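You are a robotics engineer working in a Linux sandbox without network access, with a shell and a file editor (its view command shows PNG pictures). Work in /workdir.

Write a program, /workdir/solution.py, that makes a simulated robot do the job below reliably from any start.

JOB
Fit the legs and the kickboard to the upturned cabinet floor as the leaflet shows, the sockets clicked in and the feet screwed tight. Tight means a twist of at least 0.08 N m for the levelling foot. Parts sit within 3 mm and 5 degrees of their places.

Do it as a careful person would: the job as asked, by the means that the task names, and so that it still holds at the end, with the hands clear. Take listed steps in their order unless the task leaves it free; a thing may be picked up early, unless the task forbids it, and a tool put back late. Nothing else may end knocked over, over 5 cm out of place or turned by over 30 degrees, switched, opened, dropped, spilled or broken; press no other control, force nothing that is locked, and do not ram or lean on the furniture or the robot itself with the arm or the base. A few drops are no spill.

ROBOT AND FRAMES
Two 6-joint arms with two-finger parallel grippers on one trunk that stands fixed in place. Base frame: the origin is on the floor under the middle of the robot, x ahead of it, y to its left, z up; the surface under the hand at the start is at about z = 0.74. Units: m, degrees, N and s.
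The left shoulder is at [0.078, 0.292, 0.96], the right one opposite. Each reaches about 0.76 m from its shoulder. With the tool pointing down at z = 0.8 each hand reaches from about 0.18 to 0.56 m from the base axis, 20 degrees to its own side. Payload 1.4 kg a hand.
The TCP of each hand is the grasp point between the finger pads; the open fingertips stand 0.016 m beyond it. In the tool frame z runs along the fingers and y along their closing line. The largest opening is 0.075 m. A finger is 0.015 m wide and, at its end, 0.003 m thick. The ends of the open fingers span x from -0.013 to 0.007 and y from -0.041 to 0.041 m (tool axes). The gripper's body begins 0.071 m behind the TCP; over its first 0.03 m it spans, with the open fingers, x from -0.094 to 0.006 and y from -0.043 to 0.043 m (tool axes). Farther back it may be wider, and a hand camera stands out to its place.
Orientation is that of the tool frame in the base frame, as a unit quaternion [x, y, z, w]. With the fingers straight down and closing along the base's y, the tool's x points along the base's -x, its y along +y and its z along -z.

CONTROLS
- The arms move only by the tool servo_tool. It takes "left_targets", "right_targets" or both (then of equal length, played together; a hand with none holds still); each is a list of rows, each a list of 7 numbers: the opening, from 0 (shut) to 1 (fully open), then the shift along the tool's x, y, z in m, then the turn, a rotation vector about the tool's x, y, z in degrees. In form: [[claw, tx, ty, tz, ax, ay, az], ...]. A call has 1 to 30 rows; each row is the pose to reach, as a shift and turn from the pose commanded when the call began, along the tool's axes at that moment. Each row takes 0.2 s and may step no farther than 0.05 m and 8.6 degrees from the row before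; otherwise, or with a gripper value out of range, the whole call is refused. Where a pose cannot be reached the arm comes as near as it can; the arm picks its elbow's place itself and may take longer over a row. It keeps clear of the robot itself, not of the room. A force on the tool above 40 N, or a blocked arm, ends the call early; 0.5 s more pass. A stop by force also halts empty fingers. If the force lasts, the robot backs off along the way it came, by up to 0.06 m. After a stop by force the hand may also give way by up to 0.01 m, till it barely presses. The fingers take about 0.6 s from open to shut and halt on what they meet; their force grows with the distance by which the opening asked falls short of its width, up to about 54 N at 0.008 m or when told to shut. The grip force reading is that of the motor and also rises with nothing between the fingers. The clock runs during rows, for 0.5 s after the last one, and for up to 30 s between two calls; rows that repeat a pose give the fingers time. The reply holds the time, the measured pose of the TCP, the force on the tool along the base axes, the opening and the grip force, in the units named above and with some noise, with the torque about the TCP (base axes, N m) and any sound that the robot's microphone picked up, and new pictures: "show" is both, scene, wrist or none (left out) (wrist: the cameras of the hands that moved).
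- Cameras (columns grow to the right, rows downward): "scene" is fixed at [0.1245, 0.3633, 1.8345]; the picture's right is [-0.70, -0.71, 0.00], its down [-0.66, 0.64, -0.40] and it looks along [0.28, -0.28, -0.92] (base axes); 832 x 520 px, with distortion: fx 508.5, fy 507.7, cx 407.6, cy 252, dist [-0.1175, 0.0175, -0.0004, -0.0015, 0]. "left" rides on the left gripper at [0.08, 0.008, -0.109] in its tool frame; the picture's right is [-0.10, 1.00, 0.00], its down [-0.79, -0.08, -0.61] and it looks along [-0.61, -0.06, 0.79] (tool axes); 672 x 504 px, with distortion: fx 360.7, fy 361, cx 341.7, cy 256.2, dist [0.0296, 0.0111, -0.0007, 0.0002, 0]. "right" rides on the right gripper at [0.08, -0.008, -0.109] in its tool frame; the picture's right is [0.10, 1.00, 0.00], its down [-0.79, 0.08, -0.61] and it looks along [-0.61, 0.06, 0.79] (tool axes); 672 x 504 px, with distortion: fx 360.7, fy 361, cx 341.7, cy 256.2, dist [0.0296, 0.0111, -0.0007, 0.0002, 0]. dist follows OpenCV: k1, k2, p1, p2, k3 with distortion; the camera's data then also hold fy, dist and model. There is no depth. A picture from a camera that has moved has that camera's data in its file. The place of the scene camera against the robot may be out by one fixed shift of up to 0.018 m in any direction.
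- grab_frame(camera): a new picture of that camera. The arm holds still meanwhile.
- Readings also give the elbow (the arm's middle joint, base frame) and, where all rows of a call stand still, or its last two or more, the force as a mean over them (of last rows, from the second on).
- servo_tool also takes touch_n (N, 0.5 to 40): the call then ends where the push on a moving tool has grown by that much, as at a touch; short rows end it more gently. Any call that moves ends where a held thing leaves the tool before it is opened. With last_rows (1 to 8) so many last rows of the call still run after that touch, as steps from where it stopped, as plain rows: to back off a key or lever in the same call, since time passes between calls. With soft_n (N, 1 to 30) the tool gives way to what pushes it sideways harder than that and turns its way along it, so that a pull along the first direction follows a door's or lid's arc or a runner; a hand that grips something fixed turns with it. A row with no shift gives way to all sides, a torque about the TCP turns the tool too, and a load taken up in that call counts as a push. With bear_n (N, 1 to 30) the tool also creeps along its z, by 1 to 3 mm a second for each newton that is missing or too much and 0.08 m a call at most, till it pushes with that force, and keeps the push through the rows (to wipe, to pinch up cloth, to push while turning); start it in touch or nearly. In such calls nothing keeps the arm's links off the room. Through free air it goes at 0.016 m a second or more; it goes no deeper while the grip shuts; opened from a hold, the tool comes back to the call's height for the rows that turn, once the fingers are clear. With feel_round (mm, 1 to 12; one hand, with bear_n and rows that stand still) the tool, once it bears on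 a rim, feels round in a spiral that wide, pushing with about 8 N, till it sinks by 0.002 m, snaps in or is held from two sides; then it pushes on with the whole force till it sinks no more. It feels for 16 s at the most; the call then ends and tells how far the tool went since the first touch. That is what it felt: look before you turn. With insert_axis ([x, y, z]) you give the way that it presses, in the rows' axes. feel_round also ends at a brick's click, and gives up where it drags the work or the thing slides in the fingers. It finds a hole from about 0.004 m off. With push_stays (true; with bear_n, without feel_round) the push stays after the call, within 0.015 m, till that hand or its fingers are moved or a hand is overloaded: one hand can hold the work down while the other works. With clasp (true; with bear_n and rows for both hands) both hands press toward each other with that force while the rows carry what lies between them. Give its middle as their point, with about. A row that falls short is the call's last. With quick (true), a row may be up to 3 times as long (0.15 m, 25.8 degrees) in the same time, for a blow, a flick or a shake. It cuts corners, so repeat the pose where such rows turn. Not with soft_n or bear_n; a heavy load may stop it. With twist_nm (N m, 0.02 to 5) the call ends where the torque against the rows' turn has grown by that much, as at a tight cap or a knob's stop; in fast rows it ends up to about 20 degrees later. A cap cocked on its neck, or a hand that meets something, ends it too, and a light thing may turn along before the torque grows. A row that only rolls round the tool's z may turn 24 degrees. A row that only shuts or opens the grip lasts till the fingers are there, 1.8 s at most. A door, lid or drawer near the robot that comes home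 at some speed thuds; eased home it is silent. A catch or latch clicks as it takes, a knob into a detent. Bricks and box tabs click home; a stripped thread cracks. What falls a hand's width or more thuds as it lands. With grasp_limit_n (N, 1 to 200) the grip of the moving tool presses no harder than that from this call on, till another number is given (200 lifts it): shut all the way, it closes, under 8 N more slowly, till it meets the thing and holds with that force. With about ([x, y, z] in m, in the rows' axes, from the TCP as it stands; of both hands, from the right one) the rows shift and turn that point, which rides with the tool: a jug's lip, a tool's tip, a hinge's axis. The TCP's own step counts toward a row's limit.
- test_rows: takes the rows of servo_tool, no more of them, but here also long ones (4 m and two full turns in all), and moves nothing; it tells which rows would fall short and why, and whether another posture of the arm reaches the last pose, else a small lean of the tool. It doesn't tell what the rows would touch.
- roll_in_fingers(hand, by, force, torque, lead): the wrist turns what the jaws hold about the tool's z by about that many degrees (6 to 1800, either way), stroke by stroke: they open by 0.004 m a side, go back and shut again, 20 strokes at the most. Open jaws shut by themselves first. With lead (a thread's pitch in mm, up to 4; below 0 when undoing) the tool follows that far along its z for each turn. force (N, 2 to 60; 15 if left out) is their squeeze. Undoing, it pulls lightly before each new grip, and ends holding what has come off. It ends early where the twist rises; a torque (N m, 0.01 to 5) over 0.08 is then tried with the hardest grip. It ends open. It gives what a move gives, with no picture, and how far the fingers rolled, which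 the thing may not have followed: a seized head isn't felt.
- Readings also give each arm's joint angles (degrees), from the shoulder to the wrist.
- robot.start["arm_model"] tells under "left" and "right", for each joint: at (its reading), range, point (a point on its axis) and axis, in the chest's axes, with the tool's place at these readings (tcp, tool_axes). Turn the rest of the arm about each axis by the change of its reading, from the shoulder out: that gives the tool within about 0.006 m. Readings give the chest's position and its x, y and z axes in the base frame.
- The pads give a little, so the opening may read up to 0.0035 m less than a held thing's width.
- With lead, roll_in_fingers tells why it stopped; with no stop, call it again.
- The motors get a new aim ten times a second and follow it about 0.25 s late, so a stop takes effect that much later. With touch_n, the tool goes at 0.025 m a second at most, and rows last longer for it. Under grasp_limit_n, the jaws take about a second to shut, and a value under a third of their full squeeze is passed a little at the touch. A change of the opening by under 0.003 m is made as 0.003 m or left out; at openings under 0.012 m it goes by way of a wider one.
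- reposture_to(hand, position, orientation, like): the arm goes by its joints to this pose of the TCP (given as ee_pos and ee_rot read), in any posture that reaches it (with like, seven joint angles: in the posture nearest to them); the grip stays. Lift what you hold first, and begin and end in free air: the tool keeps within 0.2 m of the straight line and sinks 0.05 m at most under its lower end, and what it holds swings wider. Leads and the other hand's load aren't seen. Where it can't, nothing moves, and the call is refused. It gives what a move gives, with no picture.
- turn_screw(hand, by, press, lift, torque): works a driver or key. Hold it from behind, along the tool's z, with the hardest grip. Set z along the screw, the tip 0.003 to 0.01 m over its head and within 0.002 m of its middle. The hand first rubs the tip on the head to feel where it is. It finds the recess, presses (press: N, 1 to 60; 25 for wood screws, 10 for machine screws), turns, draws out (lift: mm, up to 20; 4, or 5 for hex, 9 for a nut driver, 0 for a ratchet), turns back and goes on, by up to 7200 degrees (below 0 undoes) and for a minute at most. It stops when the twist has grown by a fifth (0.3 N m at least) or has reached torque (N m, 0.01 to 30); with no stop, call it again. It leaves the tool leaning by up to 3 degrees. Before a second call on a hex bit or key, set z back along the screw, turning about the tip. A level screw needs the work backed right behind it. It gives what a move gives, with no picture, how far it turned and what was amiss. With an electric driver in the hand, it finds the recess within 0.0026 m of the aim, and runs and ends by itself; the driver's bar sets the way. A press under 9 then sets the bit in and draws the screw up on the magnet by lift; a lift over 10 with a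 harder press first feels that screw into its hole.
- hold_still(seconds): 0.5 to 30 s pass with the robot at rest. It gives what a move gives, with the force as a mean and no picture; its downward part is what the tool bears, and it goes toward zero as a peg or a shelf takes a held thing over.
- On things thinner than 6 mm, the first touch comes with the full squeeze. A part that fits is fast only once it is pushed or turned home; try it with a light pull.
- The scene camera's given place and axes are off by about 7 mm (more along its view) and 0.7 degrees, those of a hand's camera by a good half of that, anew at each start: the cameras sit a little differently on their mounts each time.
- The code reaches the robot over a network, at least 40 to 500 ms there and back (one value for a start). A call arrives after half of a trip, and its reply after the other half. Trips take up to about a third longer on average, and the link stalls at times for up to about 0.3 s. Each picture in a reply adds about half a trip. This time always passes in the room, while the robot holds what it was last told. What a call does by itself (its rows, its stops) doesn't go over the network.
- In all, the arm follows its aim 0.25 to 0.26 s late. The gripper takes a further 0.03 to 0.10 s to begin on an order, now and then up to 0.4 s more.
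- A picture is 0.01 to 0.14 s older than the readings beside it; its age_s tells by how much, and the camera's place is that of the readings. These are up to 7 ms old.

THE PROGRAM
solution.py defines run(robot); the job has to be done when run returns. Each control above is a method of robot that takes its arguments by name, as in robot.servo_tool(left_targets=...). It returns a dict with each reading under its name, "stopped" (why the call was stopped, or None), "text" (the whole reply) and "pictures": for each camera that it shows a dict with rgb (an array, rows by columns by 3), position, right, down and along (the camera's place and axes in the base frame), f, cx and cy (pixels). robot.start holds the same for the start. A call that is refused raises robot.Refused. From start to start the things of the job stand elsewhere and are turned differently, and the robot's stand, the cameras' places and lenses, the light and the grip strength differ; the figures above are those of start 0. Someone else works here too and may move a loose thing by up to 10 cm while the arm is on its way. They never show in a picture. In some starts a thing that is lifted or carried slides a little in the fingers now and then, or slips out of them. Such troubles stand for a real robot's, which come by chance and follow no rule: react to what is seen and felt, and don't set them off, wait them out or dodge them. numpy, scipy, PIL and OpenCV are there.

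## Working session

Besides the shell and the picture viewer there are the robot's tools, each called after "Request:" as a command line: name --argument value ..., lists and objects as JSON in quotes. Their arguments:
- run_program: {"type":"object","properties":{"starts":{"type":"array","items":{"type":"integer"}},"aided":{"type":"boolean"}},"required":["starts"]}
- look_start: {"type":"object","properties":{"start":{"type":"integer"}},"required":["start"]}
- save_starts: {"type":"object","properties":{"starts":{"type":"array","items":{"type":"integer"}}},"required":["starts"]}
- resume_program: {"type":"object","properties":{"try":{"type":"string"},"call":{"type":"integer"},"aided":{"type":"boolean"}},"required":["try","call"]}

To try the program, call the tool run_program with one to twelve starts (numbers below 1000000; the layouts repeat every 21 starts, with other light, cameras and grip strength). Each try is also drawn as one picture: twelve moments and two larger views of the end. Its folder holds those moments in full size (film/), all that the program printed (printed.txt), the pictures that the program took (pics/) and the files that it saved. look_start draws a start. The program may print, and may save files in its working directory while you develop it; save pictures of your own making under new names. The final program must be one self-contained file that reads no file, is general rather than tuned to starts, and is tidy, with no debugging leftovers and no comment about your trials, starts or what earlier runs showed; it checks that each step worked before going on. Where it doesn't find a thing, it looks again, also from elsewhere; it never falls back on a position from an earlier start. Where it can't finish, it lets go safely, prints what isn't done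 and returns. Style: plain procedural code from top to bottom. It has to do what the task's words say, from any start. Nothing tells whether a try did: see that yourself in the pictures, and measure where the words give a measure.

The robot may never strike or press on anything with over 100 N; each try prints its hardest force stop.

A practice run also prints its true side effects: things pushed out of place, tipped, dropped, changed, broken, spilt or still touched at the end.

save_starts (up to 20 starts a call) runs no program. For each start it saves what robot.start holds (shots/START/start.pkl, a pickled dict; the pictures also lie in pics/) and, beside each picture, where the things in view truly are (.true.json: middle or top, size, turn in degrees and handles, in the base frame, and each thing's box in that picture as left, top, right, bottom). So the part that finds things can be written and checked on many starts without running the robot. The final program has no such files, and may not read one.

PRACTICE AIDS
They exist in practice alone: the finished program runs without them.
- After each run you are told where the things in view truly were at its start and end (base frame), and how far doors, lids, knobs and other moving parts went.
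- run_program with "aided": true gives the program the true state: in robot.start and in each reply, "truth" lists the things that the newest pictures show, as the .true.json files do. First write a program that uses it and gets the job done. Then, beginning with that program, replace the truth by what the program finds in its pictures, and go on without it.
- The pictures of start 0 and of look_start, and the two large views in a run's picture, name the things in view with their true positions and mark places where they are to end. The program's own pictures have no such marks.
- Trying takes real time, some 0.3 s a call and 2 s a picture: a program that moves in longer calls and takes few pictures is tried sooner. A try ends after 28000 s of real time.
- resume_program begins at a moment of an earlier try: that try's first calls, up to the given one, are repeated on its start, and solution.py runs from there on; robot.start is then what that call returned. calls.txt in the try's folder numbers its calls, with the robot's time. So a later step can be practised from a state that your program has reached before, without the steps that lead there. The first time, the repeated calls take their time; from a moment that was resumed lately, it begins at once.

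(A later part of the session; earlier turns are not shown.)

```bash
cd /workdir; cat src/p65_handling.py src/p90_run.py
```

```text
# ---------------------------------------------------------------- taking up and putting down

NARROW = (5, 4, 3, 2)
SURE = {"socket": 0.82, "leg": 0.82, "clip": 0.72, "foot": 0.72}


def better(*fits):
    return max(fits, key=lambda fit: fit["share"])


def measure(view, thing, slack, reaches=(22, 11, 5, 3, 2)):
    """Fit a thing in a view. A wide search may catch on other edges, so a narrow one competes."""
    fit = fit_turned([view], thing, slack, reaches)
    if fit["share"] < 0.88:
        fit = better(fit, fit_turned([view], thing, slack, NARROW))
    dbg_fit("m", [view], [thing], surroundings(thing), fit)  #D
    return fit


def standing(pose, height):
    return frame(rot_z(yaw_of(pose)), (*pose[:2, 3], height))


def sight_part(view, thing):
    """Where a view has a part that is at rest; one that hardly shows is taken to be as it was."""
    fit = measure(view, thing, slack_of(thing) * (2, 2, 2, 1, 1, 1))
    if fit["edges"] < 25:
        return thing["pose"]
    if fit["share"] < 0.52:
        raise RuntimeError("a %s isn't where it was" % thing["kind"])
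    return fit["pose"]


def holds(hand, kind):
    allowed = {"foot": 0.008, "board": 0.011}.get(kind, 0.005)
    return abs(ARMS[hand]["opening"] + 0.001 - HOLDS[kind][0]) < allowed


def grasp(hand, kind, force):
    reply = relax(hand, claw=0.0, rest=5, grasp_limit_n=force)
    for _ in range(3):
        if reply[hand + "_grasp_force"] < min(force / 2, 20):
            reply = set_claw(hand, 0.0, 3)
    dbg_arm("shut", hand)  #D
    if not holds(hand, kind):
        set_claw(hand, reach_width(kind))
        raise RuntimeError("the fingers missed the %s" % kind)


def follow_up(planned, seen, kind):
    """The planned pose of a part, put where it is seen; a round one keeps its turn."""
    if kind in ("clip", "board"):
        return seen
    axis = np.cross(planned[:3, 2], seen[:3, 2])
    return frame(turn_of(axis) @ planned[:3, :3], seen[:3, 3])


def look_before(hand, thing, tool):
    """Go toward a part and look at it. Returns its pose as the camera has it."""
    kind = thing["kind"]
    if kind == "board":
        top = apply(thing["pose"], box((-0.15, 0.15), [0], [0.115]))
        q = best_lookout(hand, [[[thing]]], top)
    else:
        q = joints_for(hand, backed_off(tool, 0.05))
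        q = q if leeway(q) > -2 * DEG else joints_for(hand, drawn_up(hand, tool, 0.04))
    reply = travel(hand, q, claw=reach_width(kind) / WIDEST, rest=2, show="wrist")
    view = hand_view(hand, reply)
    return sight_board(view, thing["pose"], False) if kind == "board" else sight_part(view, thing)


def look_again(hand, reply, thing):
    """The pose of a part between the fingers, if the camera shows it well; else as it was."""
    if thing["kind"] == "board":
        return thing["pose"]
    fit = measure(hand_view(hand, reply), thing, slack_of(thing) / 2, (10, 5, 3, 2))
    if fit["edges"] > 60 and fit["share"] < 0.4:
        raise RuntimeError("a %s isn't where it was" % thing["kind"])
    return fit["pose"] if fit["share"] > 0.75 and fit["count"] > 30 else thing["pose"]


def reach_round(hand, thing, planned, grip):
    """Line the open fingers up just over a part, and bring them down beside it."""
    kind = thing["kind"]
    tool = follow_up(planned, thing["pose"], kind) @ grip
    balls, backs = hand_balls(0.0), np.arange(0.012, 0.055, 0.004)[:, None]
    gap = distance_to(thing, apply(backed_off(tool, backs), balls[:, :3])) - balls[:, 3]
    back = backs[(gap[:-1].min(1) < 0.003).sum()]
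    for allowed in (0.002, 0.003, 0.004):
        reply = run_in(hand, joints_for(hand, backed_off(tool, back)), show="wrist")
        thing["pose"] = look_again(hand, reply, thing)
        tool = follow_up(planned, thing["pose"], kind) @ grip
        dbg_arm("poised %.0f" % (back[0] / MM), hand, backed_off(tool, back))  #D
        miss = (inverse(backed_off(tool, back)) @ tool_now(hand))[:3, 3]
        if np.abs(miss * (0.3, 1, 0.3)).max() < allowed:
            break
    for allowed in (0.003, 0.004, 0.005):
        reply = unhindered(hand, glide(hand, tool, 0.12, rest=2, show="wrist"))
        thing["pose"] = look_again(hand, reply, thing)
        tool = follow_up(planned, thing["pose"], kind) @ grip
        dbg_arm("at grasp", hand, tool)  #D
        if np.linalg.norm((inverse(tool) @ tool_now(hand))[:3, 3] * (1, 0.6, 1)) < allowed:
            break


def pick(plan):
    """Take a part up, looking at it on the way down. Tells whether it was where the plan had it."""
    hand, thing, grip = plan["hand"], plan["thing"], plan["grip"]
    kind, planned = thing["kind"], thing["pose"]
    costs = taking_costs(hand, thing, grip[None])[:, 0]
    taken = takings(thing)[costs.argmin()]
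    askew = skew_of(thing, taken) > 0
    park(other_hand(hand))
    seen = look_before(hand, thing, taken @ grip)
    thing["pose"] = frame(seen[:3, :3], (*seen[:2, 3], planned[2, 3]))
    change = step_between(planned, thing["pose"])
    turned = abs(wrap(change[5], 2 * np.pi / LIMITS[kind][0])) > 12 * DEG
    if np.linalg.norm(change[:3]) > 0.007 or tilt_of(inverse(planned) @ seen) > 7 * DEG or (
            turned and kind != "foot" and not is_fallen(thing)):
        return False
    if kind == "board":
        seen = shifted(taken, change[:3])
        travel(hand, joints_for(hand, backed_off(seen @ grip, 0.04)))
    sighted = dict(thing, pose=seen)
    reach_round(hand, sighted, planned, grip)
    grasp(hand, kind, 25 if askew else HOLDS[kind][4])
    held = inverse(tool_now(hand)) @ sighted["pose"]
    held[1, 3] -= apply(held, apply(grip, PAD))[1]
    ARMS[hand]["held"] = {"thing": thing, "grip": held}
    if askew:
        ease_out(hand)
    lift_clear(hand)
    return True


def ease_out(hand):
    """Draw a board that is held askew out of its stand; it swings into line as it comes.

    It slips from the fingers if its top is too far back, and jams if that is too far forward.
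    """
    start = tool_now(hand)
    goal, inward = start, unit(start[:3, 1] * (1, 1, 0)) * -np.sign(start[0, 1])
    for _ in range(25):
        height = tool_now(hand)[2, 3]
        dbg_arm("ease", hand, goal)  #D
        if height > start[2, 3] + 0.024:
            set_claw(hand, 0.0, 6, grasp_limit_n=HOLDS["board"][4])
            return
        if ARMS[hand]["opening"] > 0.0205:
            goal = shifted(goal, 0.003 * inward)
        elif goal[2, 3] < height + 0.05:
            goal = shifted(goal, 0.006 * UP - 0.002 * inward * np.sign(goal[2, 3] - height - 0.008))
        else:
            break
        unhindered(hand, follow(hand, joints_for(hand, goal)))
    raise RuntimeError("the board sticks in its stand")


def drawn_up(hand, tool, rise):
    """A tool pose drawn straight up, and tipped as far as the arm's reach needs it."""
    across, tips = chain(hand, joints_for(hand, tool))[2][1], np.arange(0, 19, 2) * DEG
    poses = np.array([moved(tool, np.r_[rise * UP, -tip * across]) for tip in tips])
    q = joints_for(hand, poses)
    spare = np.minimum(leeway(q) + 3 * DEG, q[:, 2] - 30 * DEG)
    return poses[(np.minimum(spare, 0) - 0.2 * tips).argmax()]


def raised(hand, rise):
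    return drawn_up(hand, tool_now(hand), rise)


def lift_clear(hand):
    """Raise the held part until it is out of whatever it stood in or on."""
    kind = ARMS[hand]["held"]["thing"]["kind"]
    rises = np.arange(0.035, 0.1, 0.005)
    points = apply(over(part_now(hand), rises), SKINS[kind])
    spare = np.min([distance_to(t, points).min(1) for t in obstacles()], 0)
    goal = raised(hand, rises[np.argmax(spare > 0.012)])
    unhindered(hand, glide(hand, goal, 0.2))
    dbg_arm("lifted", hand, goal)  #D
    if goal[2, 3] - tool_now(hand)[2, 3] > 0.022:
        raise RuntimeError("the %s doesn't come up" % kind)


def part_now(hand):
    return tool_now(hand) @ ARMS[hand]["held"]["grip"]


def tool_for(hand, part):
    return part @ inverse(ARMS[hand]["held"]["grip"])


def over(pose, height):
    return shifted(pose, np.multiply.outer(height, UP))


def height_over(hand, pose):
    return part_now(hand)[2, 3] - pose[2, 3]


def measure_grip(view, search=True):
    """Find how the part sits in the fingers; it may have slid or swung. Tells if it was found."""
    held = ARMS[view["hand"]]["held"]
    kind, fits = held["thing"]["kind"], []
    slides = np.arange(0, 0.043 if kind == "leg" else 0.015, 0.007)
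    for swing, slide in product((0, 10, -10, 20, -20), slides) if search else [(0, 0)]:
        pose = view["tool"] @ frame(rot_y(swing * DEG)) @ held["grip"]
        thing = {"kind": kind, "pose": shifted(pose, -slide * UP)}
        fits.append(measure(view, thing, np.r_[spread(4, 2.3)[:5], 0.05 if search else 0.02]))
        if fits[-1]["share"] > SURE[kind]:
            break
    fit = better(*fits)
    found = fit["share"] > SURE[kind] - 0.2 * search
    if found:
        held["grip"] = inverse(view["tool"]) @ fit["pose"]
    return found


def showing_place(hand, part):
    """A posture near to that pose of the held part, where its outline shows best."""
    held = ARMS[hand]["held"]
    shifts = np.vstack([prism(circle(0.06, 10), 0, 0.015), prism(circle(0.03, 5), 0.02, 0.05)])
    postures = joints_for(hand, tool_for(hand, shifted(part, shifts)))
    scores = np.minimum(room(hand, postures) - 0.012, np.minimum(leeway(postures) + 2 * DEG, 0))
    merits = (1 - 4 * shifts[:, 2]) * np.clip(postures[:, 2] / STRAIGHT, 0, 1) ** 3
    for k in np.nonzero(scores == 0)[0]:
        view = view_from(hand, postures[k])
        thing = {"kind": held["thing"]["kind"], "pose": view["tool"] @ held["grip"]}
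        channels = visible_edges(view, [thing], drawn(), 10)[2]
        scores[k] = (1 / (channels ** 2).sum(1)).sum() * merits[k]
    return postures[scores.argmax()]


def show_part(hand, near):
    """Measure the held part near a pose."""
    kind = ARMS[hand]["held"]["thing"]["kind"]
    view = hand_view(hand, travel(hand, showing_place(hand, near), rest=2, show="wrist"))
    if not holds(hand, kind) or not measure_grip(view):
        raise RuntimeError("the %s isn't in the fingers as it was" % kind)


def lower(hand, pose, height, force, side=0.0, step=0.002, **options):
    """Take the held part down to a height over a pose, with a push of that force."""
    kind, start = ARMS[hand]["held"]["thing"]["kind"], height_over(hand, pose)
    heights = np.linspace(start, height, int(abs(start - height) / step) + 3)[1:]
    postures = joints_for(hand, tool_for(hand, over(pose, heights)))
    load = jacobian(hand, postures[-1], pose[:3, 3])[:3].T @ (side - force * UP)
    reply = follow(hand, postures, load=load, rest=2, **options)
    dbg_part("lower %.0f %s" % (height / MM, force), hand, pose)  #D
    if not holds(hand, kind):
        raise RuntimeError("the %s has left the fingers" % kind)
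    return reply


def let_go(hand):
    """Open without strain on the part, and draw the hand up. Returns the view from there."""
    thing = ARMS[hand]["held"]["thing"]
    thing["pose"], ARMS[hand]["held"] = part_now(hand), None
    relax(hand)
    goal = raised(hand, 0.045)
    set_claw(hand, open_width(thing["kind"]))
    dbg_arm("open", hand)  #D
    return hand_view(hand, unhindered(hand, glide(hand, goal, rest=2, show="wrist")))


def best_rest(hand, wanted=None):
    """The wanted pose for putting the held part down, unless another suits the grip far better."""
    held = ARMS[hand]["held"]
    poses = rest_poses(dict(held["thing"], pose=part_now(hand)))
    poses = poses if wanted is None else np.concatenate([wanted[None], poses])
    costs = pick_costs(hand, held["thing"], poses, inverse(held["grip"])[None], 1.0)[:, 0]
    if wanted is not None:
        costs += 0.3 * np.linalg.norm(poses - wanted, axis=(1, 2)) ** 0.5
    if not np.isfinite(costs.min(initial=np.inf)):
        raise RuntimeError("there is no place to put the %s down" % held["thing"]["kind"])
    return poses[costs.argmin()]


def put_down(hand, wanted=None):
    """Set the held part down, to take it anew."""
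    thing = ARMS[hand]["held"]["thing"]
    pose = best_rest(hand, wanted)
    if thing["kind"] == "board":
        show_board(hand, over(pose, 0.05), pose, [])
    else:
        show_part(hand, over(pose, 0.04))
    pose = best_rest(hand, pose)
    travel(hand, joints_for(hand, tool_for(hand, over(pose, 0.025))), 0.6)
    run_in(hand, joints_for(hand, tool_for(hand, over(pose, 0.006))))
    for height in (-0.001, -0.003, -0.005):
        if height > -0.004 or height_over(hand, pose) > 0.001:
            lower(hand, pose, height, 0)
    view = let_go(hand)
    thing["pose"] = frame(pose[:3, :3], (*thing["pose"][:2, 3], pose[2, 3]))
    if thing["kind"] == "board":
        seen = sight_board(hand_view(other_hand(hand)), thing["pose"], False)
    else:
        seen = sight_part(view, thing)
    thing["pose"] = frame(seen[:3, :3], (*seen[:2, 3], pose[2, 3]))


# ---------------------------------------------------------------- the job

STEPS = {"socket": (0, 1, 2, 3), "leg": (0, 1, 2, 3), "clip": (2, 3), "foot": (0, 1, 2, 3),
         "board": (0,)}


def glance():
    """Take the floor's place from the first pictures, if they show it."""
    for hand in HANDS:
        view = hand_view(hand, WORLD["reply"])
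        fit = None if WORLD["floor"] else sight_floor(view)
        if fit:
            know_floor(view, fit)


def take_stock():
    """Calibrate the arms, if they aren't yet, and find all things anew."""
    for hand in HANDS:
        if not ARMS[hand]["calibrated"]:
            park(other_hand(hand))
            calibration_tour(hand)
    survey()


def free_seats(kind):
    return [seat for seat in STEPS[kind] if not fitted(kind, seat)]


def loose_feet():
    return [foot for foot in things_of("foot") if "seat" in foot and not foot.get("tight")]


def next_step():
    """Do the next thing that the leaflet asks for."""
    WORLD["plan"] = {}
    if loose_feet():
        screw_tight(loose_feet()[0])
        return
    kind = next(kind for kind in STEPS if free_seats(kind))
    plan = next_move(kind, free_seats(kind))
    dbg_plan(plan)  #D
    WORLD["plan"] = plan
    if not pick(plan):
        return
    if plan["seat"] is None:
        put_down(plan["hand"], plan["pose"])
    elif kind == "board":
        fit_board(plan["hand"])
    else:
        fit_part(plan["hand"], plan["seat"])


def set_aside(hand):
    """Put down what the hand still holds: in a good place, or else on what is straight below."""
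    kind = ARMS[hand]["held"]["thing"]["kind"]
    try:
        if on_thread(hand):
            let_go(hand)
        else:
            lift_clear(hand)
            put_down(hand)
    except RuntimeError:
        if ARMS[hand]["held"] and holds(hand, kind):
            way = joints_for(hand, over(tool_now(hand), -np.arange(0, 0.4, 0.004)))
            sweep(hand, way[:np.argmax(room(hand, way) < 0) + 1], 0.2)


def empty_hands():
    for hand, arm in ARMS.items():
        if arm["held"] and holds(hand, arm["held"]["thing"]["kind"]):
            set_aside(hand)
        arm["held"] = None
        if arm["claw"] < 0.5:
            set_claw(hand, min(max(arm["opening"] + 0.02, 0.045), WIDEST))
            glide(hand, raised(hand, 0.04))


def undone():
    missing = ["%d x %s not fitted" % (len(free_seats(kind)), kind)
               for kind in STEPS if free_seats(kind)]
    return missing + ["a foot not tight"] * len(loose_feet())


def run(robot):
    begin(robot)
    glance()
    dbg_resume(robot)  #D
    troubles = 0
    for _ in range(100):
        try:
            if WORLD["known"]:
                dbg_state("step")  #D
                next_step()
            else:
                empty_hands()
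                take_stock()
        except (RuntimeError, robot.Refused) as trouble:
            print("Trouble: %s." % trouble)
            dbg("TROUBLE", trouble)  #D
            WORLD["failed"] += [tool_now(hand) for hand in HANDS]
            WORLD["known"], troubles = False, troubles + 1
        if troubles > 12 or not undone():
            break
    try:
        empty_hands()
        for hand in HANDS:
            park(hand)
    except (RuntimeError, robot.Refused) as trouble:
        print("The hands aren't clear: %s." % trouble)
    print("Not done: " + ", ".join(undone()) + "." if undone() else "All parts are fitted.")
```

```bash
cd /workdir; cat src/p70_fitting.py src/p80_board.py
```

```text
# ---------------------------------------------------------------- fitting the small parts

THREAD = 0.012
PITCH = 0.004
# Per part: the heights over home and the pushes by which it goes down, once it has entered.
WAYS_DOWN = {"socket": [(-0.0005, force) for force in (8, 16, 22, 28, 33)],
             "leg": [(0.002, 0), (-0.001, 4)],
             "clip": [(0.055, 0), (0.04, 0), (0.022, 0), (0.005, 0), (-0.001, 4)],
             "foot": [(THREAD + 0.008, 0), (THREAD + 0.002, 0), (THREAD - 0.002, 0)]}


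def fitted(kind, seat):
    return next((t for t in things_of(kind) if t.get("seat") == seat), None)


def floor_near(view, seat, others):
    """The floor's pose as a view has it, weighted toward one seat."""
    things = floor_things(WORLD["floor"]["pose"])
    things.insert(0, things.pop(seat + 1))
    things += [t for t in obstacles() if "seat" in t and t["kind"] in ("socket", "leg")]
    others = drawn(WORLD["floor"], *things) + others
    slack = np.r_[0.006, 0.006, 0.002, 0.005, 0.005, 0.02]
    fit = fit_edges([view], things, others, slack, (10, 5, 3, 2))
    if fit["share"] < 0.85:
        fit = better(fit, *(fit_edges([view], things, others, slack, reaches)
                            for reaches in (NARROW, (18, 10, 5, 3, 2))))
    dbg_fit("floor", [view], things, others, fit)  #D
    if fit["share"] < 0.55 or fit["count"] < 25:
        raise RuntimeError("the cabinet floor isn't where it was")
    move_floor(standing(fit["pose"], FLOOR_TOP) @ frame(place=-SEATS[seat]))
    return fit["pose"] @ frame(place=-SEATS[seat])


def sight_home(view, seat, target):
    """The held part's fitted pose as a view has it; target gives it in the floor's frame."""
    held = ARMS[view["hand"]]["held"]
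    held["thing"]["pose"] = view["tool"] @ held["grip"]
    return floor_near(view, seat, [held["thing"]]) @ target


def best_target(hand, seat):
    """The held part's fitted pose in the floor's frame, turned as suits the grip."""
    held = ARMS[hand]["held"]
    kind = held["thing"]["kind"]
    costs = seat_costs(hand, held["thing"], seat, inverse(held["grip"])[None], 1.0)[:, 0]
    if not np.isfinite(costs.min()):
        raise RuntimeError("the %s can't be fitted as it is held" % kind)
    return home_of(kind, seat, turns_of(kind)[costs.argmin()])


def line_up(hand, seat):
    """Measure the held part beside its seat and bring it over that. Returns its target."""
    rim = FITS[ARMS[hand]["held"]["thing"]["kind"]][1]
    show_part(hand, over(WORLD["floor"]["pose"] @ best_target(hand, seat), rim + 0.018))
    target = best_target(hand, seat)
    waiting = tool_for(hand, over(WORLD["floor"]["pose"] @ target, rim + 0.016))
    if leeway(joints_for(hand, waiting)) > -4 * DEG:
        travel(hand, joints_for(hand, waiting), 0.6)
    return target


def hover(hand, seat, target, home):
    """Bring the held part to just over the rim. Returns its fitted pose and whether it is true.

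    The second joint alone lets the part down the last bit, so the part waits on that joint's arc.
    """
    kind = ARMS[hand]["held"]["thing"]["kind"]
    rim = over(home, FITS[kind][1])
    drop = jacobian(hand, joints_for(hand, tool_for(hand, rim)), rim[:3, 3])[:3, 1]
    drop /= -drop[2]
    waiting = tool_for(hand, shifted(rim, -0.005 * drop))
    reply = run_in(hand, joints_for(hand, waiting), show="wrist")
    for trims in range(5):
        view = hand_view(hand, reply)
        if kind == "socket":
            measure_grip(view, False)
        home = sight_home(view, seat, target)
        place = part_now(hand)[:3, 3]
        miss = place - over(home, FITS[kind][1])[:3, 3]
        height, miss = miss[2], miss + miss[2] * drop
        dbg("hover", kind, trims, height / MM, (miss / MM).round(1))  #D
        if height < 0.013 and np.linalg.norm(miss) < FITS[kind][2]:
            return home, True
        if trims == 4 or not 0.0005 < height < 0.013 or np.linalg.norm(miss) > 0.008:
            return home, False
        reply = trim(hand, place, miss, show="wrist")


def let_down(hand, rim):
    """Lower the held part to just under a rim, by the second joint alone."""
    goal = posture(hand)
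    goal[1] -= (height_over(hand, rim) + 0.002) / jacobian(hand, goal, rim[:3, 3])[2, 1]
    for more in (0.2, 0.7, 1.2):
        follow(hand, np.linspace(posture(hand), goal + (0, more * DEG, 0, 0, 0, 0), 5)[1:])
        dbg_part("dropped", hand, rim)  #D
        if height_over(hand, rim) < 0.0005:
            return


def enter(hand, seat, target):
    """Let the held part down on its seat until it sinks in. Returns its fitted pose, if it does."""
    kind = ARMS[hand]["held"]["thing"]["kind"]
    rim, depth = FITS[kind][1], 0.005 if kind == "socket" else 0.008
    home = WORLD["floor"]["pose"] @ target
    for _ in range(4):
        home, true = hover(hand, seat, target, home)
        if not true:
            continue
        let_down(hand, over(home, rim))
        height = min(rim - depth, height_over(hand, home) - 0.001)
        view = hand_view(hand, lower(hand, home, height, 0, show="wrist"))
        home = sight_home(view, seat, target)
        miss = apply(inverse(over(home, rim)), part_now(hand)[:3, 3])
        dbg_part("landed %d" % _, hand, over(home, rim))  #D
        allowed = (0.01 if miss[2] < -0.007 else 0.003 if miss[2] < -0.4 * depth
                   else 0.0008 * (kind == "socket"))
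        if np.hypot(*miss[:2]) < allowed:
            return home
    return None


def push_home(hand, seat, target, home):
    """Take a part that has entered all the way down. Tells whether it got there."""
    kind = ARMS[hand]["held"]["thing"]["kind"]
    WORLD["sounds"] = ""
    for height, force in WAYS_DOWN[kind]:
        lower(hand, home, height, force)
        if kind == "socket" and "snap" in WORLD["sounds"]:
            return True
        if height_over(hand, home) > height + 0.012:
            return False
    for _ in range(3):
        view = hand_view(hand, relax(hand, show="wrist"))
        measure_grip(view, False)
        home = sight_home(view, seat, target)
        miss = step_between(over(home, THREAD * (kind == "foot")), part_now(hand))
        dbg("pushed", kind, mmd(miss))  #D
        square = kind != "clip" or abs(miss[5]) < 2 * DEG
        if square and miss[2] < (0.0012 if kind == "socket" else 0.004):
            return True
        lower(hand, home, *WAYS_DOWN[kind][-1])
    return False


def seated_pose(kind, seat, pose):
    """A part's pose on its seat, if a measured pose in the floor's frame is about that."""
    keyed = kind in ("socket", "leg")
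    home = home_of(kind, seat, yaw_of(pose) - keyed * wrap(yaw_of(pose), np.pi / 2))
    miss, thread = pose[:3, 3] - home[:3, 3], THREAD * (kind == "foot")
    dbg("seated?", kind, mmd(step_between(home, pose)), yaw_of(pose) / DEG)  #D
    proud = {"socket": 0.005 if "snap" in WORLD["sounds"] else 0.0025,
             "foot": THREAD + 0.007}.get(kind, 0.005)
    if np.hypot(*miss[:2]) > 0.005 or tilt_of(pose) > 6 * DEG or miss[2] > proud:
        return None
    if abs(yaw_of(pose)) > {"clip": 4, "board": 1.4}.get(kind, 180) * DEG:
        return None
    return WORLD["floor"]["pose"] @ over(home, np.clip(miss[2], 0, thread))


def on_thread(hand):
    """Whether the hand holds a foot that is in its leg, and would lift the leg with it."""
    starts = apply(WORLD["floor"]["pose"], SEATS + (FITS["foot"][0] + THREAD) * UP)
    return (ARMS[hand]["held"]["thing"]["kind"] == "foot"
            and np.linalg.norm(starts - part_now(hand)[:3, 3], axis=1).min() < 0.009)


def fit_part(hand, seat):
    """Fit the held part, and see that it stays."""
    thing = ARMS[hand]["held"]["thing"]
    kind = thing["kind"]
    for _ in range(4):
        target = line_up(hand, seat)
        home = enter(hand, seat, target)
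        if (home is not None and push_home(hand, seat, target, home)) or on_thread(hand):
            break
        rise = FITS[kind][1] + 0.018 - height_over(hand, WORLD["floor"]["pose"] @ target)
        unhindered(hand, glide(hand, raised(hand, max(rise, 0.005)), 0.2))
    else:
        raise RuntimeError("the %s doesn't go into its place" % kind)
    view = let_go(hand)
    target = over(target, THREAD * (kind == "foot"))
    thing["pose"] = WORLD["floor"]["pose"] @ target
    floor = floor_near(view, seat, [])
    thing["pose"] = floor @ target
    fit = measure(view, thing, spread(3, 3), (10, 5, 3, 2))
    pose = seated_pose(kind, seat, inverse(floor) @ fit["pose"])
    dbg_truth(kind, thing["pose"][:2, 3])  #D
    if fit["share"] < 0.5 or pose is None:
        raise RuntimeError("the %s hasn't stayed in its place" % kind)
    thing.update(seat=seat, pose=pose)


# ---------------------------------------------------------------- screwing the feet in

KNOB = 0.055


def widest_stroke(hand, top, things):
    """Tool turns for the widest clockwise stroke about a foot, with as little pitch as will do.

    The elbow has to stay bent, even if the hand comes to rest too high.
    """
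    bearing = bearing_of(hand, top)
    best, most = [], 0
    for pitch in np.arange(0, 42, 4) * DEG:
        turns = hand_turn(bearing + np.arange(78, -79, -6) * DEG, pitch)
        tools = frame(turns, top) @ frame(place=-PAD)
        costs = strain(hand, tools, WIDEST, things, THREAD, most=0.4)
        elbows = joints_for(hand, over(tools, 2 * THREAD))[:, 2]
        labels, count = ndimage.label((costs < 0.5) & (elbows > STRAIGHT))
        for label in range(1, count + 1):
            worth = (1 - costs[labels == label]).sum() * np.exp(-pitch / (45 * DEG))
            if worth > most:
                best, most = turns[labels == label], worth
    return most, hand, best


def knob_of(foot):
    return apply(foot["pose"], KNOB * UP)


def sight_foot(view, foot):
    """Measure a foot in its leg, which may lean. Returns how far it has yet to go in."""
    slack = np.r_[0.003, 0.003, 0.003, 0.02, 0.02, 0.3]
    fit = measure(view, foot, slack, (14, 6, 3, 2))
    for start in leanings(foot):
        if fit["share"] < 0.7:
            fit = better(fit, measure(view, start, slack, (22, 11, 5, 3, 2)))
    if fit["share"] < 0.5:
        raise RuntimeError("a foot isn't where it was")
    home = WORLD["floor"]["pose"] @ home_of("foot", foot["seat"])
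    height = fit["pose"][2, 3] - home[2, 3]
    pose = over(standing(fit["pose"], home[2, 3]), np.clip(height, 0, THREAD))
    foot["pose"] = pose if tilt_of(fit["pose"]) < 4 * DEG else fit["pose"]
    dbg("foot height", height / MM)  #D
    dbg_truth("foot", home[:2, 3])  #D
    return height


def turn_in(hand, foot, turns, height):
    """Make a stroke with the held foot, bit by bit near the thread's end. Tells if it got stiff."""
    tool, knob = tool_now(hand), knob_of(foot)
    knob -= tool[:3, 1] * (tool[:3, 1] @ (knob - tool[:3, 3]))
    sink = np.minimum(PITCH * np.arange(len(turns)) / 60, max(height, 0))
    tools = over(frame(turns @ turns[0].T, knob) @ shifted(tool, -knob), -sink)[1:]
    for bit in np.array_split(tools, 1 if height > 0.0065 else len(tools) // 3):
        reply = follow(hand, joints_for(hand, bit), twist_nm=0.15)
        dbg_arm("turned", hand, bit[-1])  #D
        if not holds(hand, "foot"):
            raise RuntimeError("the fingers have slipped off a foot")
        if reply["stopped"] or reply[hand + "_wrist_torque"][2] > 0.26:
            return True
    return False


def resists(hand, knob):
    """Twist the held foot a little further with the hardest grip. Tells whether it stays behind."""
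    set_claw(hand, 0.0, 6, grasp_limit_n=200)
    goal = frame(rot_z(-4 * DEG), knob) @ shifted(tool_now(hand), -knob)
    follow(hand, joints_for(hand, goal), rest=3)
    short = step_between(goal, tool_now(hand))[5]
    dbg_arm("twist", hand, goal)  #D
    relax(hand)
    return short > 1.5 * DEG


def leans(view, foot):
    """Whether a foot stands off its socket's axis, as it does when that has been levered up."""
    sight_foot(view, foot)
    place = apply(inverse(floor_near(view, foot["seat"], [foot])), knob_of(foot))
    dbg("lean", (place - SEATS[foot["seat"]])[:2] / MM)  #D
    return np.linalg.norm((place - SEATS[foot["seat"]])[:2]) > 0.0043


def press_on(hand, foot, turn):
    """Press on a foot with the shut fingers, so that its socket clicks in again."""
    tool = frame(turn, knob_of(foot) + 0.009 * UP) @ frame(place=(0.002, 0, -0.016))
    unhindered(hand, glide(hand, over(tool, 0.02)))
    set_claw(hand, 0.0)
    run_in(hand, joints_for(hand, over(tool, 0.003)))
    WORLD["sounds"] = ""
    for force in (0, 3, 10, 17, 23):
        q = joints_for(hand, over(tool, tool_now(hand)[2, 3] - tool[2, 3] - 0.003))
        reply = follow(hand, q, load=-force * jacobian(hand, q)[2], rest=2)
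        dbg_arm("pressed", hand, tool)  #D
        if reply["stopped"] or "snap" in WORLD["sounds"] or reply[hand + "_wrist_force"][2] > 25:
            break
    unhindered(hand, glide(hand, over(tool, 0.02)))


def screw_tight(foot):
    """Turn a foot in by its knob, stroke by stroke, until it is down and tight, and upright."""
    things = obstacles(foot, fitted("leg", foot["seat"]))
    strokes = [widest_stroke(hand, knob_of(foot) - THREAD * UP, things) for hand in HANDS]
    _, hand, turns = max(strokes, key=lambda stroke: stroke[0])
    if len(turns) < 5:
        raise RuntimeError("no hand has room to turn a foot")
    dbg("STROKE", hand, len(turns), np.arccos(-turns[0][2, 2]) / DEG)  #D
    park(other_hand(hand))
    reached = middle = len(turns) // 2
    above = drawn_up(hand, frame(turns[middle], knob_of(foot)) @ frame(place=-PAD), 0.03)
    reply = travel(hand, joints_for(hand, above), claw=1.0, rest=2, show="wrist")
    sight_foot(hand_view(hand, reply), foot)
    check_aim(hand)
    unhindered(hand, glide(hand, frame(turns[middle], knob_of(foot)) @ frame(place=-PAD)))
    for _ in range(int(1500 / (6 * len(turns) - 12)) + 4):
        tools = frame(turns[reached::-1], knob_of(foot)) @ frame(place=-PAD)
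        reply = unhindered(hand, follow(hand, joints_for(hand, tools), rest=2, show="wrist"))
        height = sight_foot(hand_view(hand, reply), foot)
        grasp(hand, "foot", 15)
        stiff = turn_in(hand, foot, turns, height)
        reached = int((turns * tool_now(hand)[:3, :3]).sum((1, 2)).argmax())
        sunk = min(PITCH * reached / 60, max(height, 0))
        foot["pose"] = over(foot["pose"], -sunk)
        tight = height - sunk < (0.005 if stiff else 0.002) and resists(hand, knob_of(foot))
        set_claw(hand, WIDEST)
        if tight:
            break
    else:
        raise RuntimeError("a foot doesn't get tight")
    reply = unhindered(hand, glide(hand, raised(hand, 0.03), rest=2, show="wrist"))
    if leans(hand_view(hand, reply), foot):
        press_on(hand, foot, turns[middle])
    foot.update(tight=True, pose=WORLD["floor"]["pose"] @ home_of("foot", foot["seat"]))

# ---------------------------------------------------------------- the kickboard

RAILS = np.array([(-0.115, -0.01, 0.022), (0.115, -0.01, 0.022)])


def doubt_of(view, groups, points):
    """The variance with which a view would measure groups of things at two points.

    Distances from the camera come out less true, so it shouldn't look along the points' line.
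    """
    doubt = (0.003 * (view["pose"][:3, 3] - points.mean(0)) @ unit(points[1] - points[0])) ** 2
    for group in groups:
        others = drawn(*sum(groups, []), WORLD["floor"]) + sum(
            (other for other in groups if other is not group), [])
        edges, normals, _ = visible_edges(view, group, others, 14, 8.0)
        rows = edge_rows(view, edges, normals, points.mean(0))
        spreads = np.linalg.inv(rows.T @ rows + np.diag(spread(20, 5) ** -2))
        for point in points - points.mean(0):
            carry = np.c_[np.eye(3), np.cross(point, np.eye(3))]
            doubt += np.trace(carry @ spreads @ carry.T)
    return doubt


def best_lookout(hand, scenes, points):
    """A clear posture from which the camera best measures each scene, a list of groups."""
    postures = lookouts(hand, points.mean(0), (0.2, 0.45), 9000)
    postures = postures[room(hand, postures) > 0.035][:140]
    doubts = [sum(doubt_of(view_from(hand, q), groups, points) for groups in scenes)
              for q in postures]
    if not doubts:
        raise RuntimeError("the %s camera has no place to look from" % hand)
    dbg("lookout", len(doubts), np.sqrt(np.sort(doubts)[:3] / len(points) / len(scenes)) / MM, (view_from(hand, postures[np.argmin(doubts)])["pose"][:3, 3] - points.mean(0)) / MM)  #D
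    return postures[np.argmin(doubts)]


def floor_group():
    return floor_things(WORLD["floor"]["pose"]) + things_of("socket")


def sight_board(view, pose, with_floor):
    """The board's pose as a view has it; with the floor in view too, it is set against that."""
    board = {"kind": "board", "pose": pose}
    fits = []
    for sag in (0, 4, -4, 8, -8):
        fits.append(measure(view, dict(board, pose=pose @ frame(rot_y(sag * DEG))), spread(10, 4)))
        if fits[-1]["share"] > 0.68:
            break
    fit = better(*fits)
    if fit["share"] < 0.5:
        raise RuntimeError("the board isn't where it should be")
    if not with_floor:
        return fit["pose"]
    floor = floor_near(view, 2, [dict(board, pose=fit["pose"])])
    return WORLD["floor"]["pose"] @ inverse(floor) @ fit["pose"]


def watch_board(hand, with_floor=True):
    """Measure the held board with the other hand's camera."""
    if not holds(hand, "board"):
        raise RuntimeError("the board has left the fingers")
    pose = sight_board(hand_view(other_hand(hand)), part_now(hand), with_floor)
    ARMS[hand]["held"]["grip"] = inverse(tool_now(hand)) @ pose


def show_board(hand, pose, end, groups):
    """Carry the board to a pose, and set the other hand's camera to watch it go down from there."""
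    park(other_hand(hand))
    travel(hand, joints_for(hand, tool_for(hand, pose)), 0.4)
    scenes = [[[{"kind": "board", "pose": at}]] + groups for at in (part_now(hand), end)]
    travel(other_hand(hand), best_lookout(other_hand(hand), scenes, apply(end, RAILS)), rest=2)
    watch_board(hand, bool(groups))


def rail_misses(pose, target):
    """How far each of the board's rails is from its place, in the floor's axes."""
    return apply(inverse(WORLD["floor"]["pose"]) @ pose, RAILS) - apply(target, RAILS)


def slide_on(hand, target):
    """Lean the board on the clips' heads and let its rails down over them. Tells if both went."""
    for _ in range(6):
        waiting = WORLD["floor"]["pose"] @ shifted(target, (0, 0.005, FITS["board"][1]))
        run_in(hand, joints_for(hand, tool_for(hand, waiting)))
        watch_board(hand)
        miss = rail_misses(part_now(hand), target)
        dbg("waiting", (miss / MM).round(1).tolist())  #D
        if abs(miss[:, 0].mean()) < 0.002 and np.ptp(miss[:, 1:], axis=0).max() < 0.004:
            break
    for height, push in ((0.028, 0), (0.022, 0), (0.016, 0), (0.011, 0), (0.005, 0), (-0.001, 2)):
        floor = WORLD["floor"]["pose"]
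        lower(hand, floor @ target, height, push, -1.5 * floor[:3, 1] * (height > 0.01), 0.001)
        watch_board(hand)
        miss = rail_misses(part_now(hand), target)
        dbg("sliding", height / MM, (miss / MM).round(1).tolist())  #D
        if miss[:, 2].max() > max(height + 0.007, 0.016):
            return False
    return miss[:, 2].max() < 0.004 and np.abs(miss[:, 1]).max() < 0.0055


def fit_board(hand):
    """Slide the held board down on the clips, and see that it stays."""
    board, target = ARMS[hand]["held"]["thing"], best_target(hand, 0)
    poses = WORLD["floor"]["pose"] @ shifted(target, box([0], (0.02, 0.014, 0.008), [0.045]))
    elbows = joints_for(hand, tool_for(hand, poses))[:, 2]
    show_board(hand, poses[np.minimum(elbows, 36 * DEG).argmax()],
               WORLD["floor"]["pose"] @ target, [floor_group()])
    for _ in range(5):
        if slide_on(hand, target):
            break
        lower(hand, WORLD["floor"]["pose"] @ target, FITS["board"][1] + 0.006, 0)
        watch_board(hand)
    else:
        raise RuntimeError("the board doesn't go down on the clips")
    let_go(hand)
    board["pose"] = sight_board(hand_view(other_hand(hand)), board["pose"], True)
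    dbg("board", (rail_misses(board["pose"], target) / MM).round(1).tolist())  #D
    if seated_pose("board", 0, inverse(WORLD["floor"]["pose"]) @ board["pose"]) is None:
        raise RuntimeError("the board hasn't stayed in its place")
    board["seat"] = 0
```

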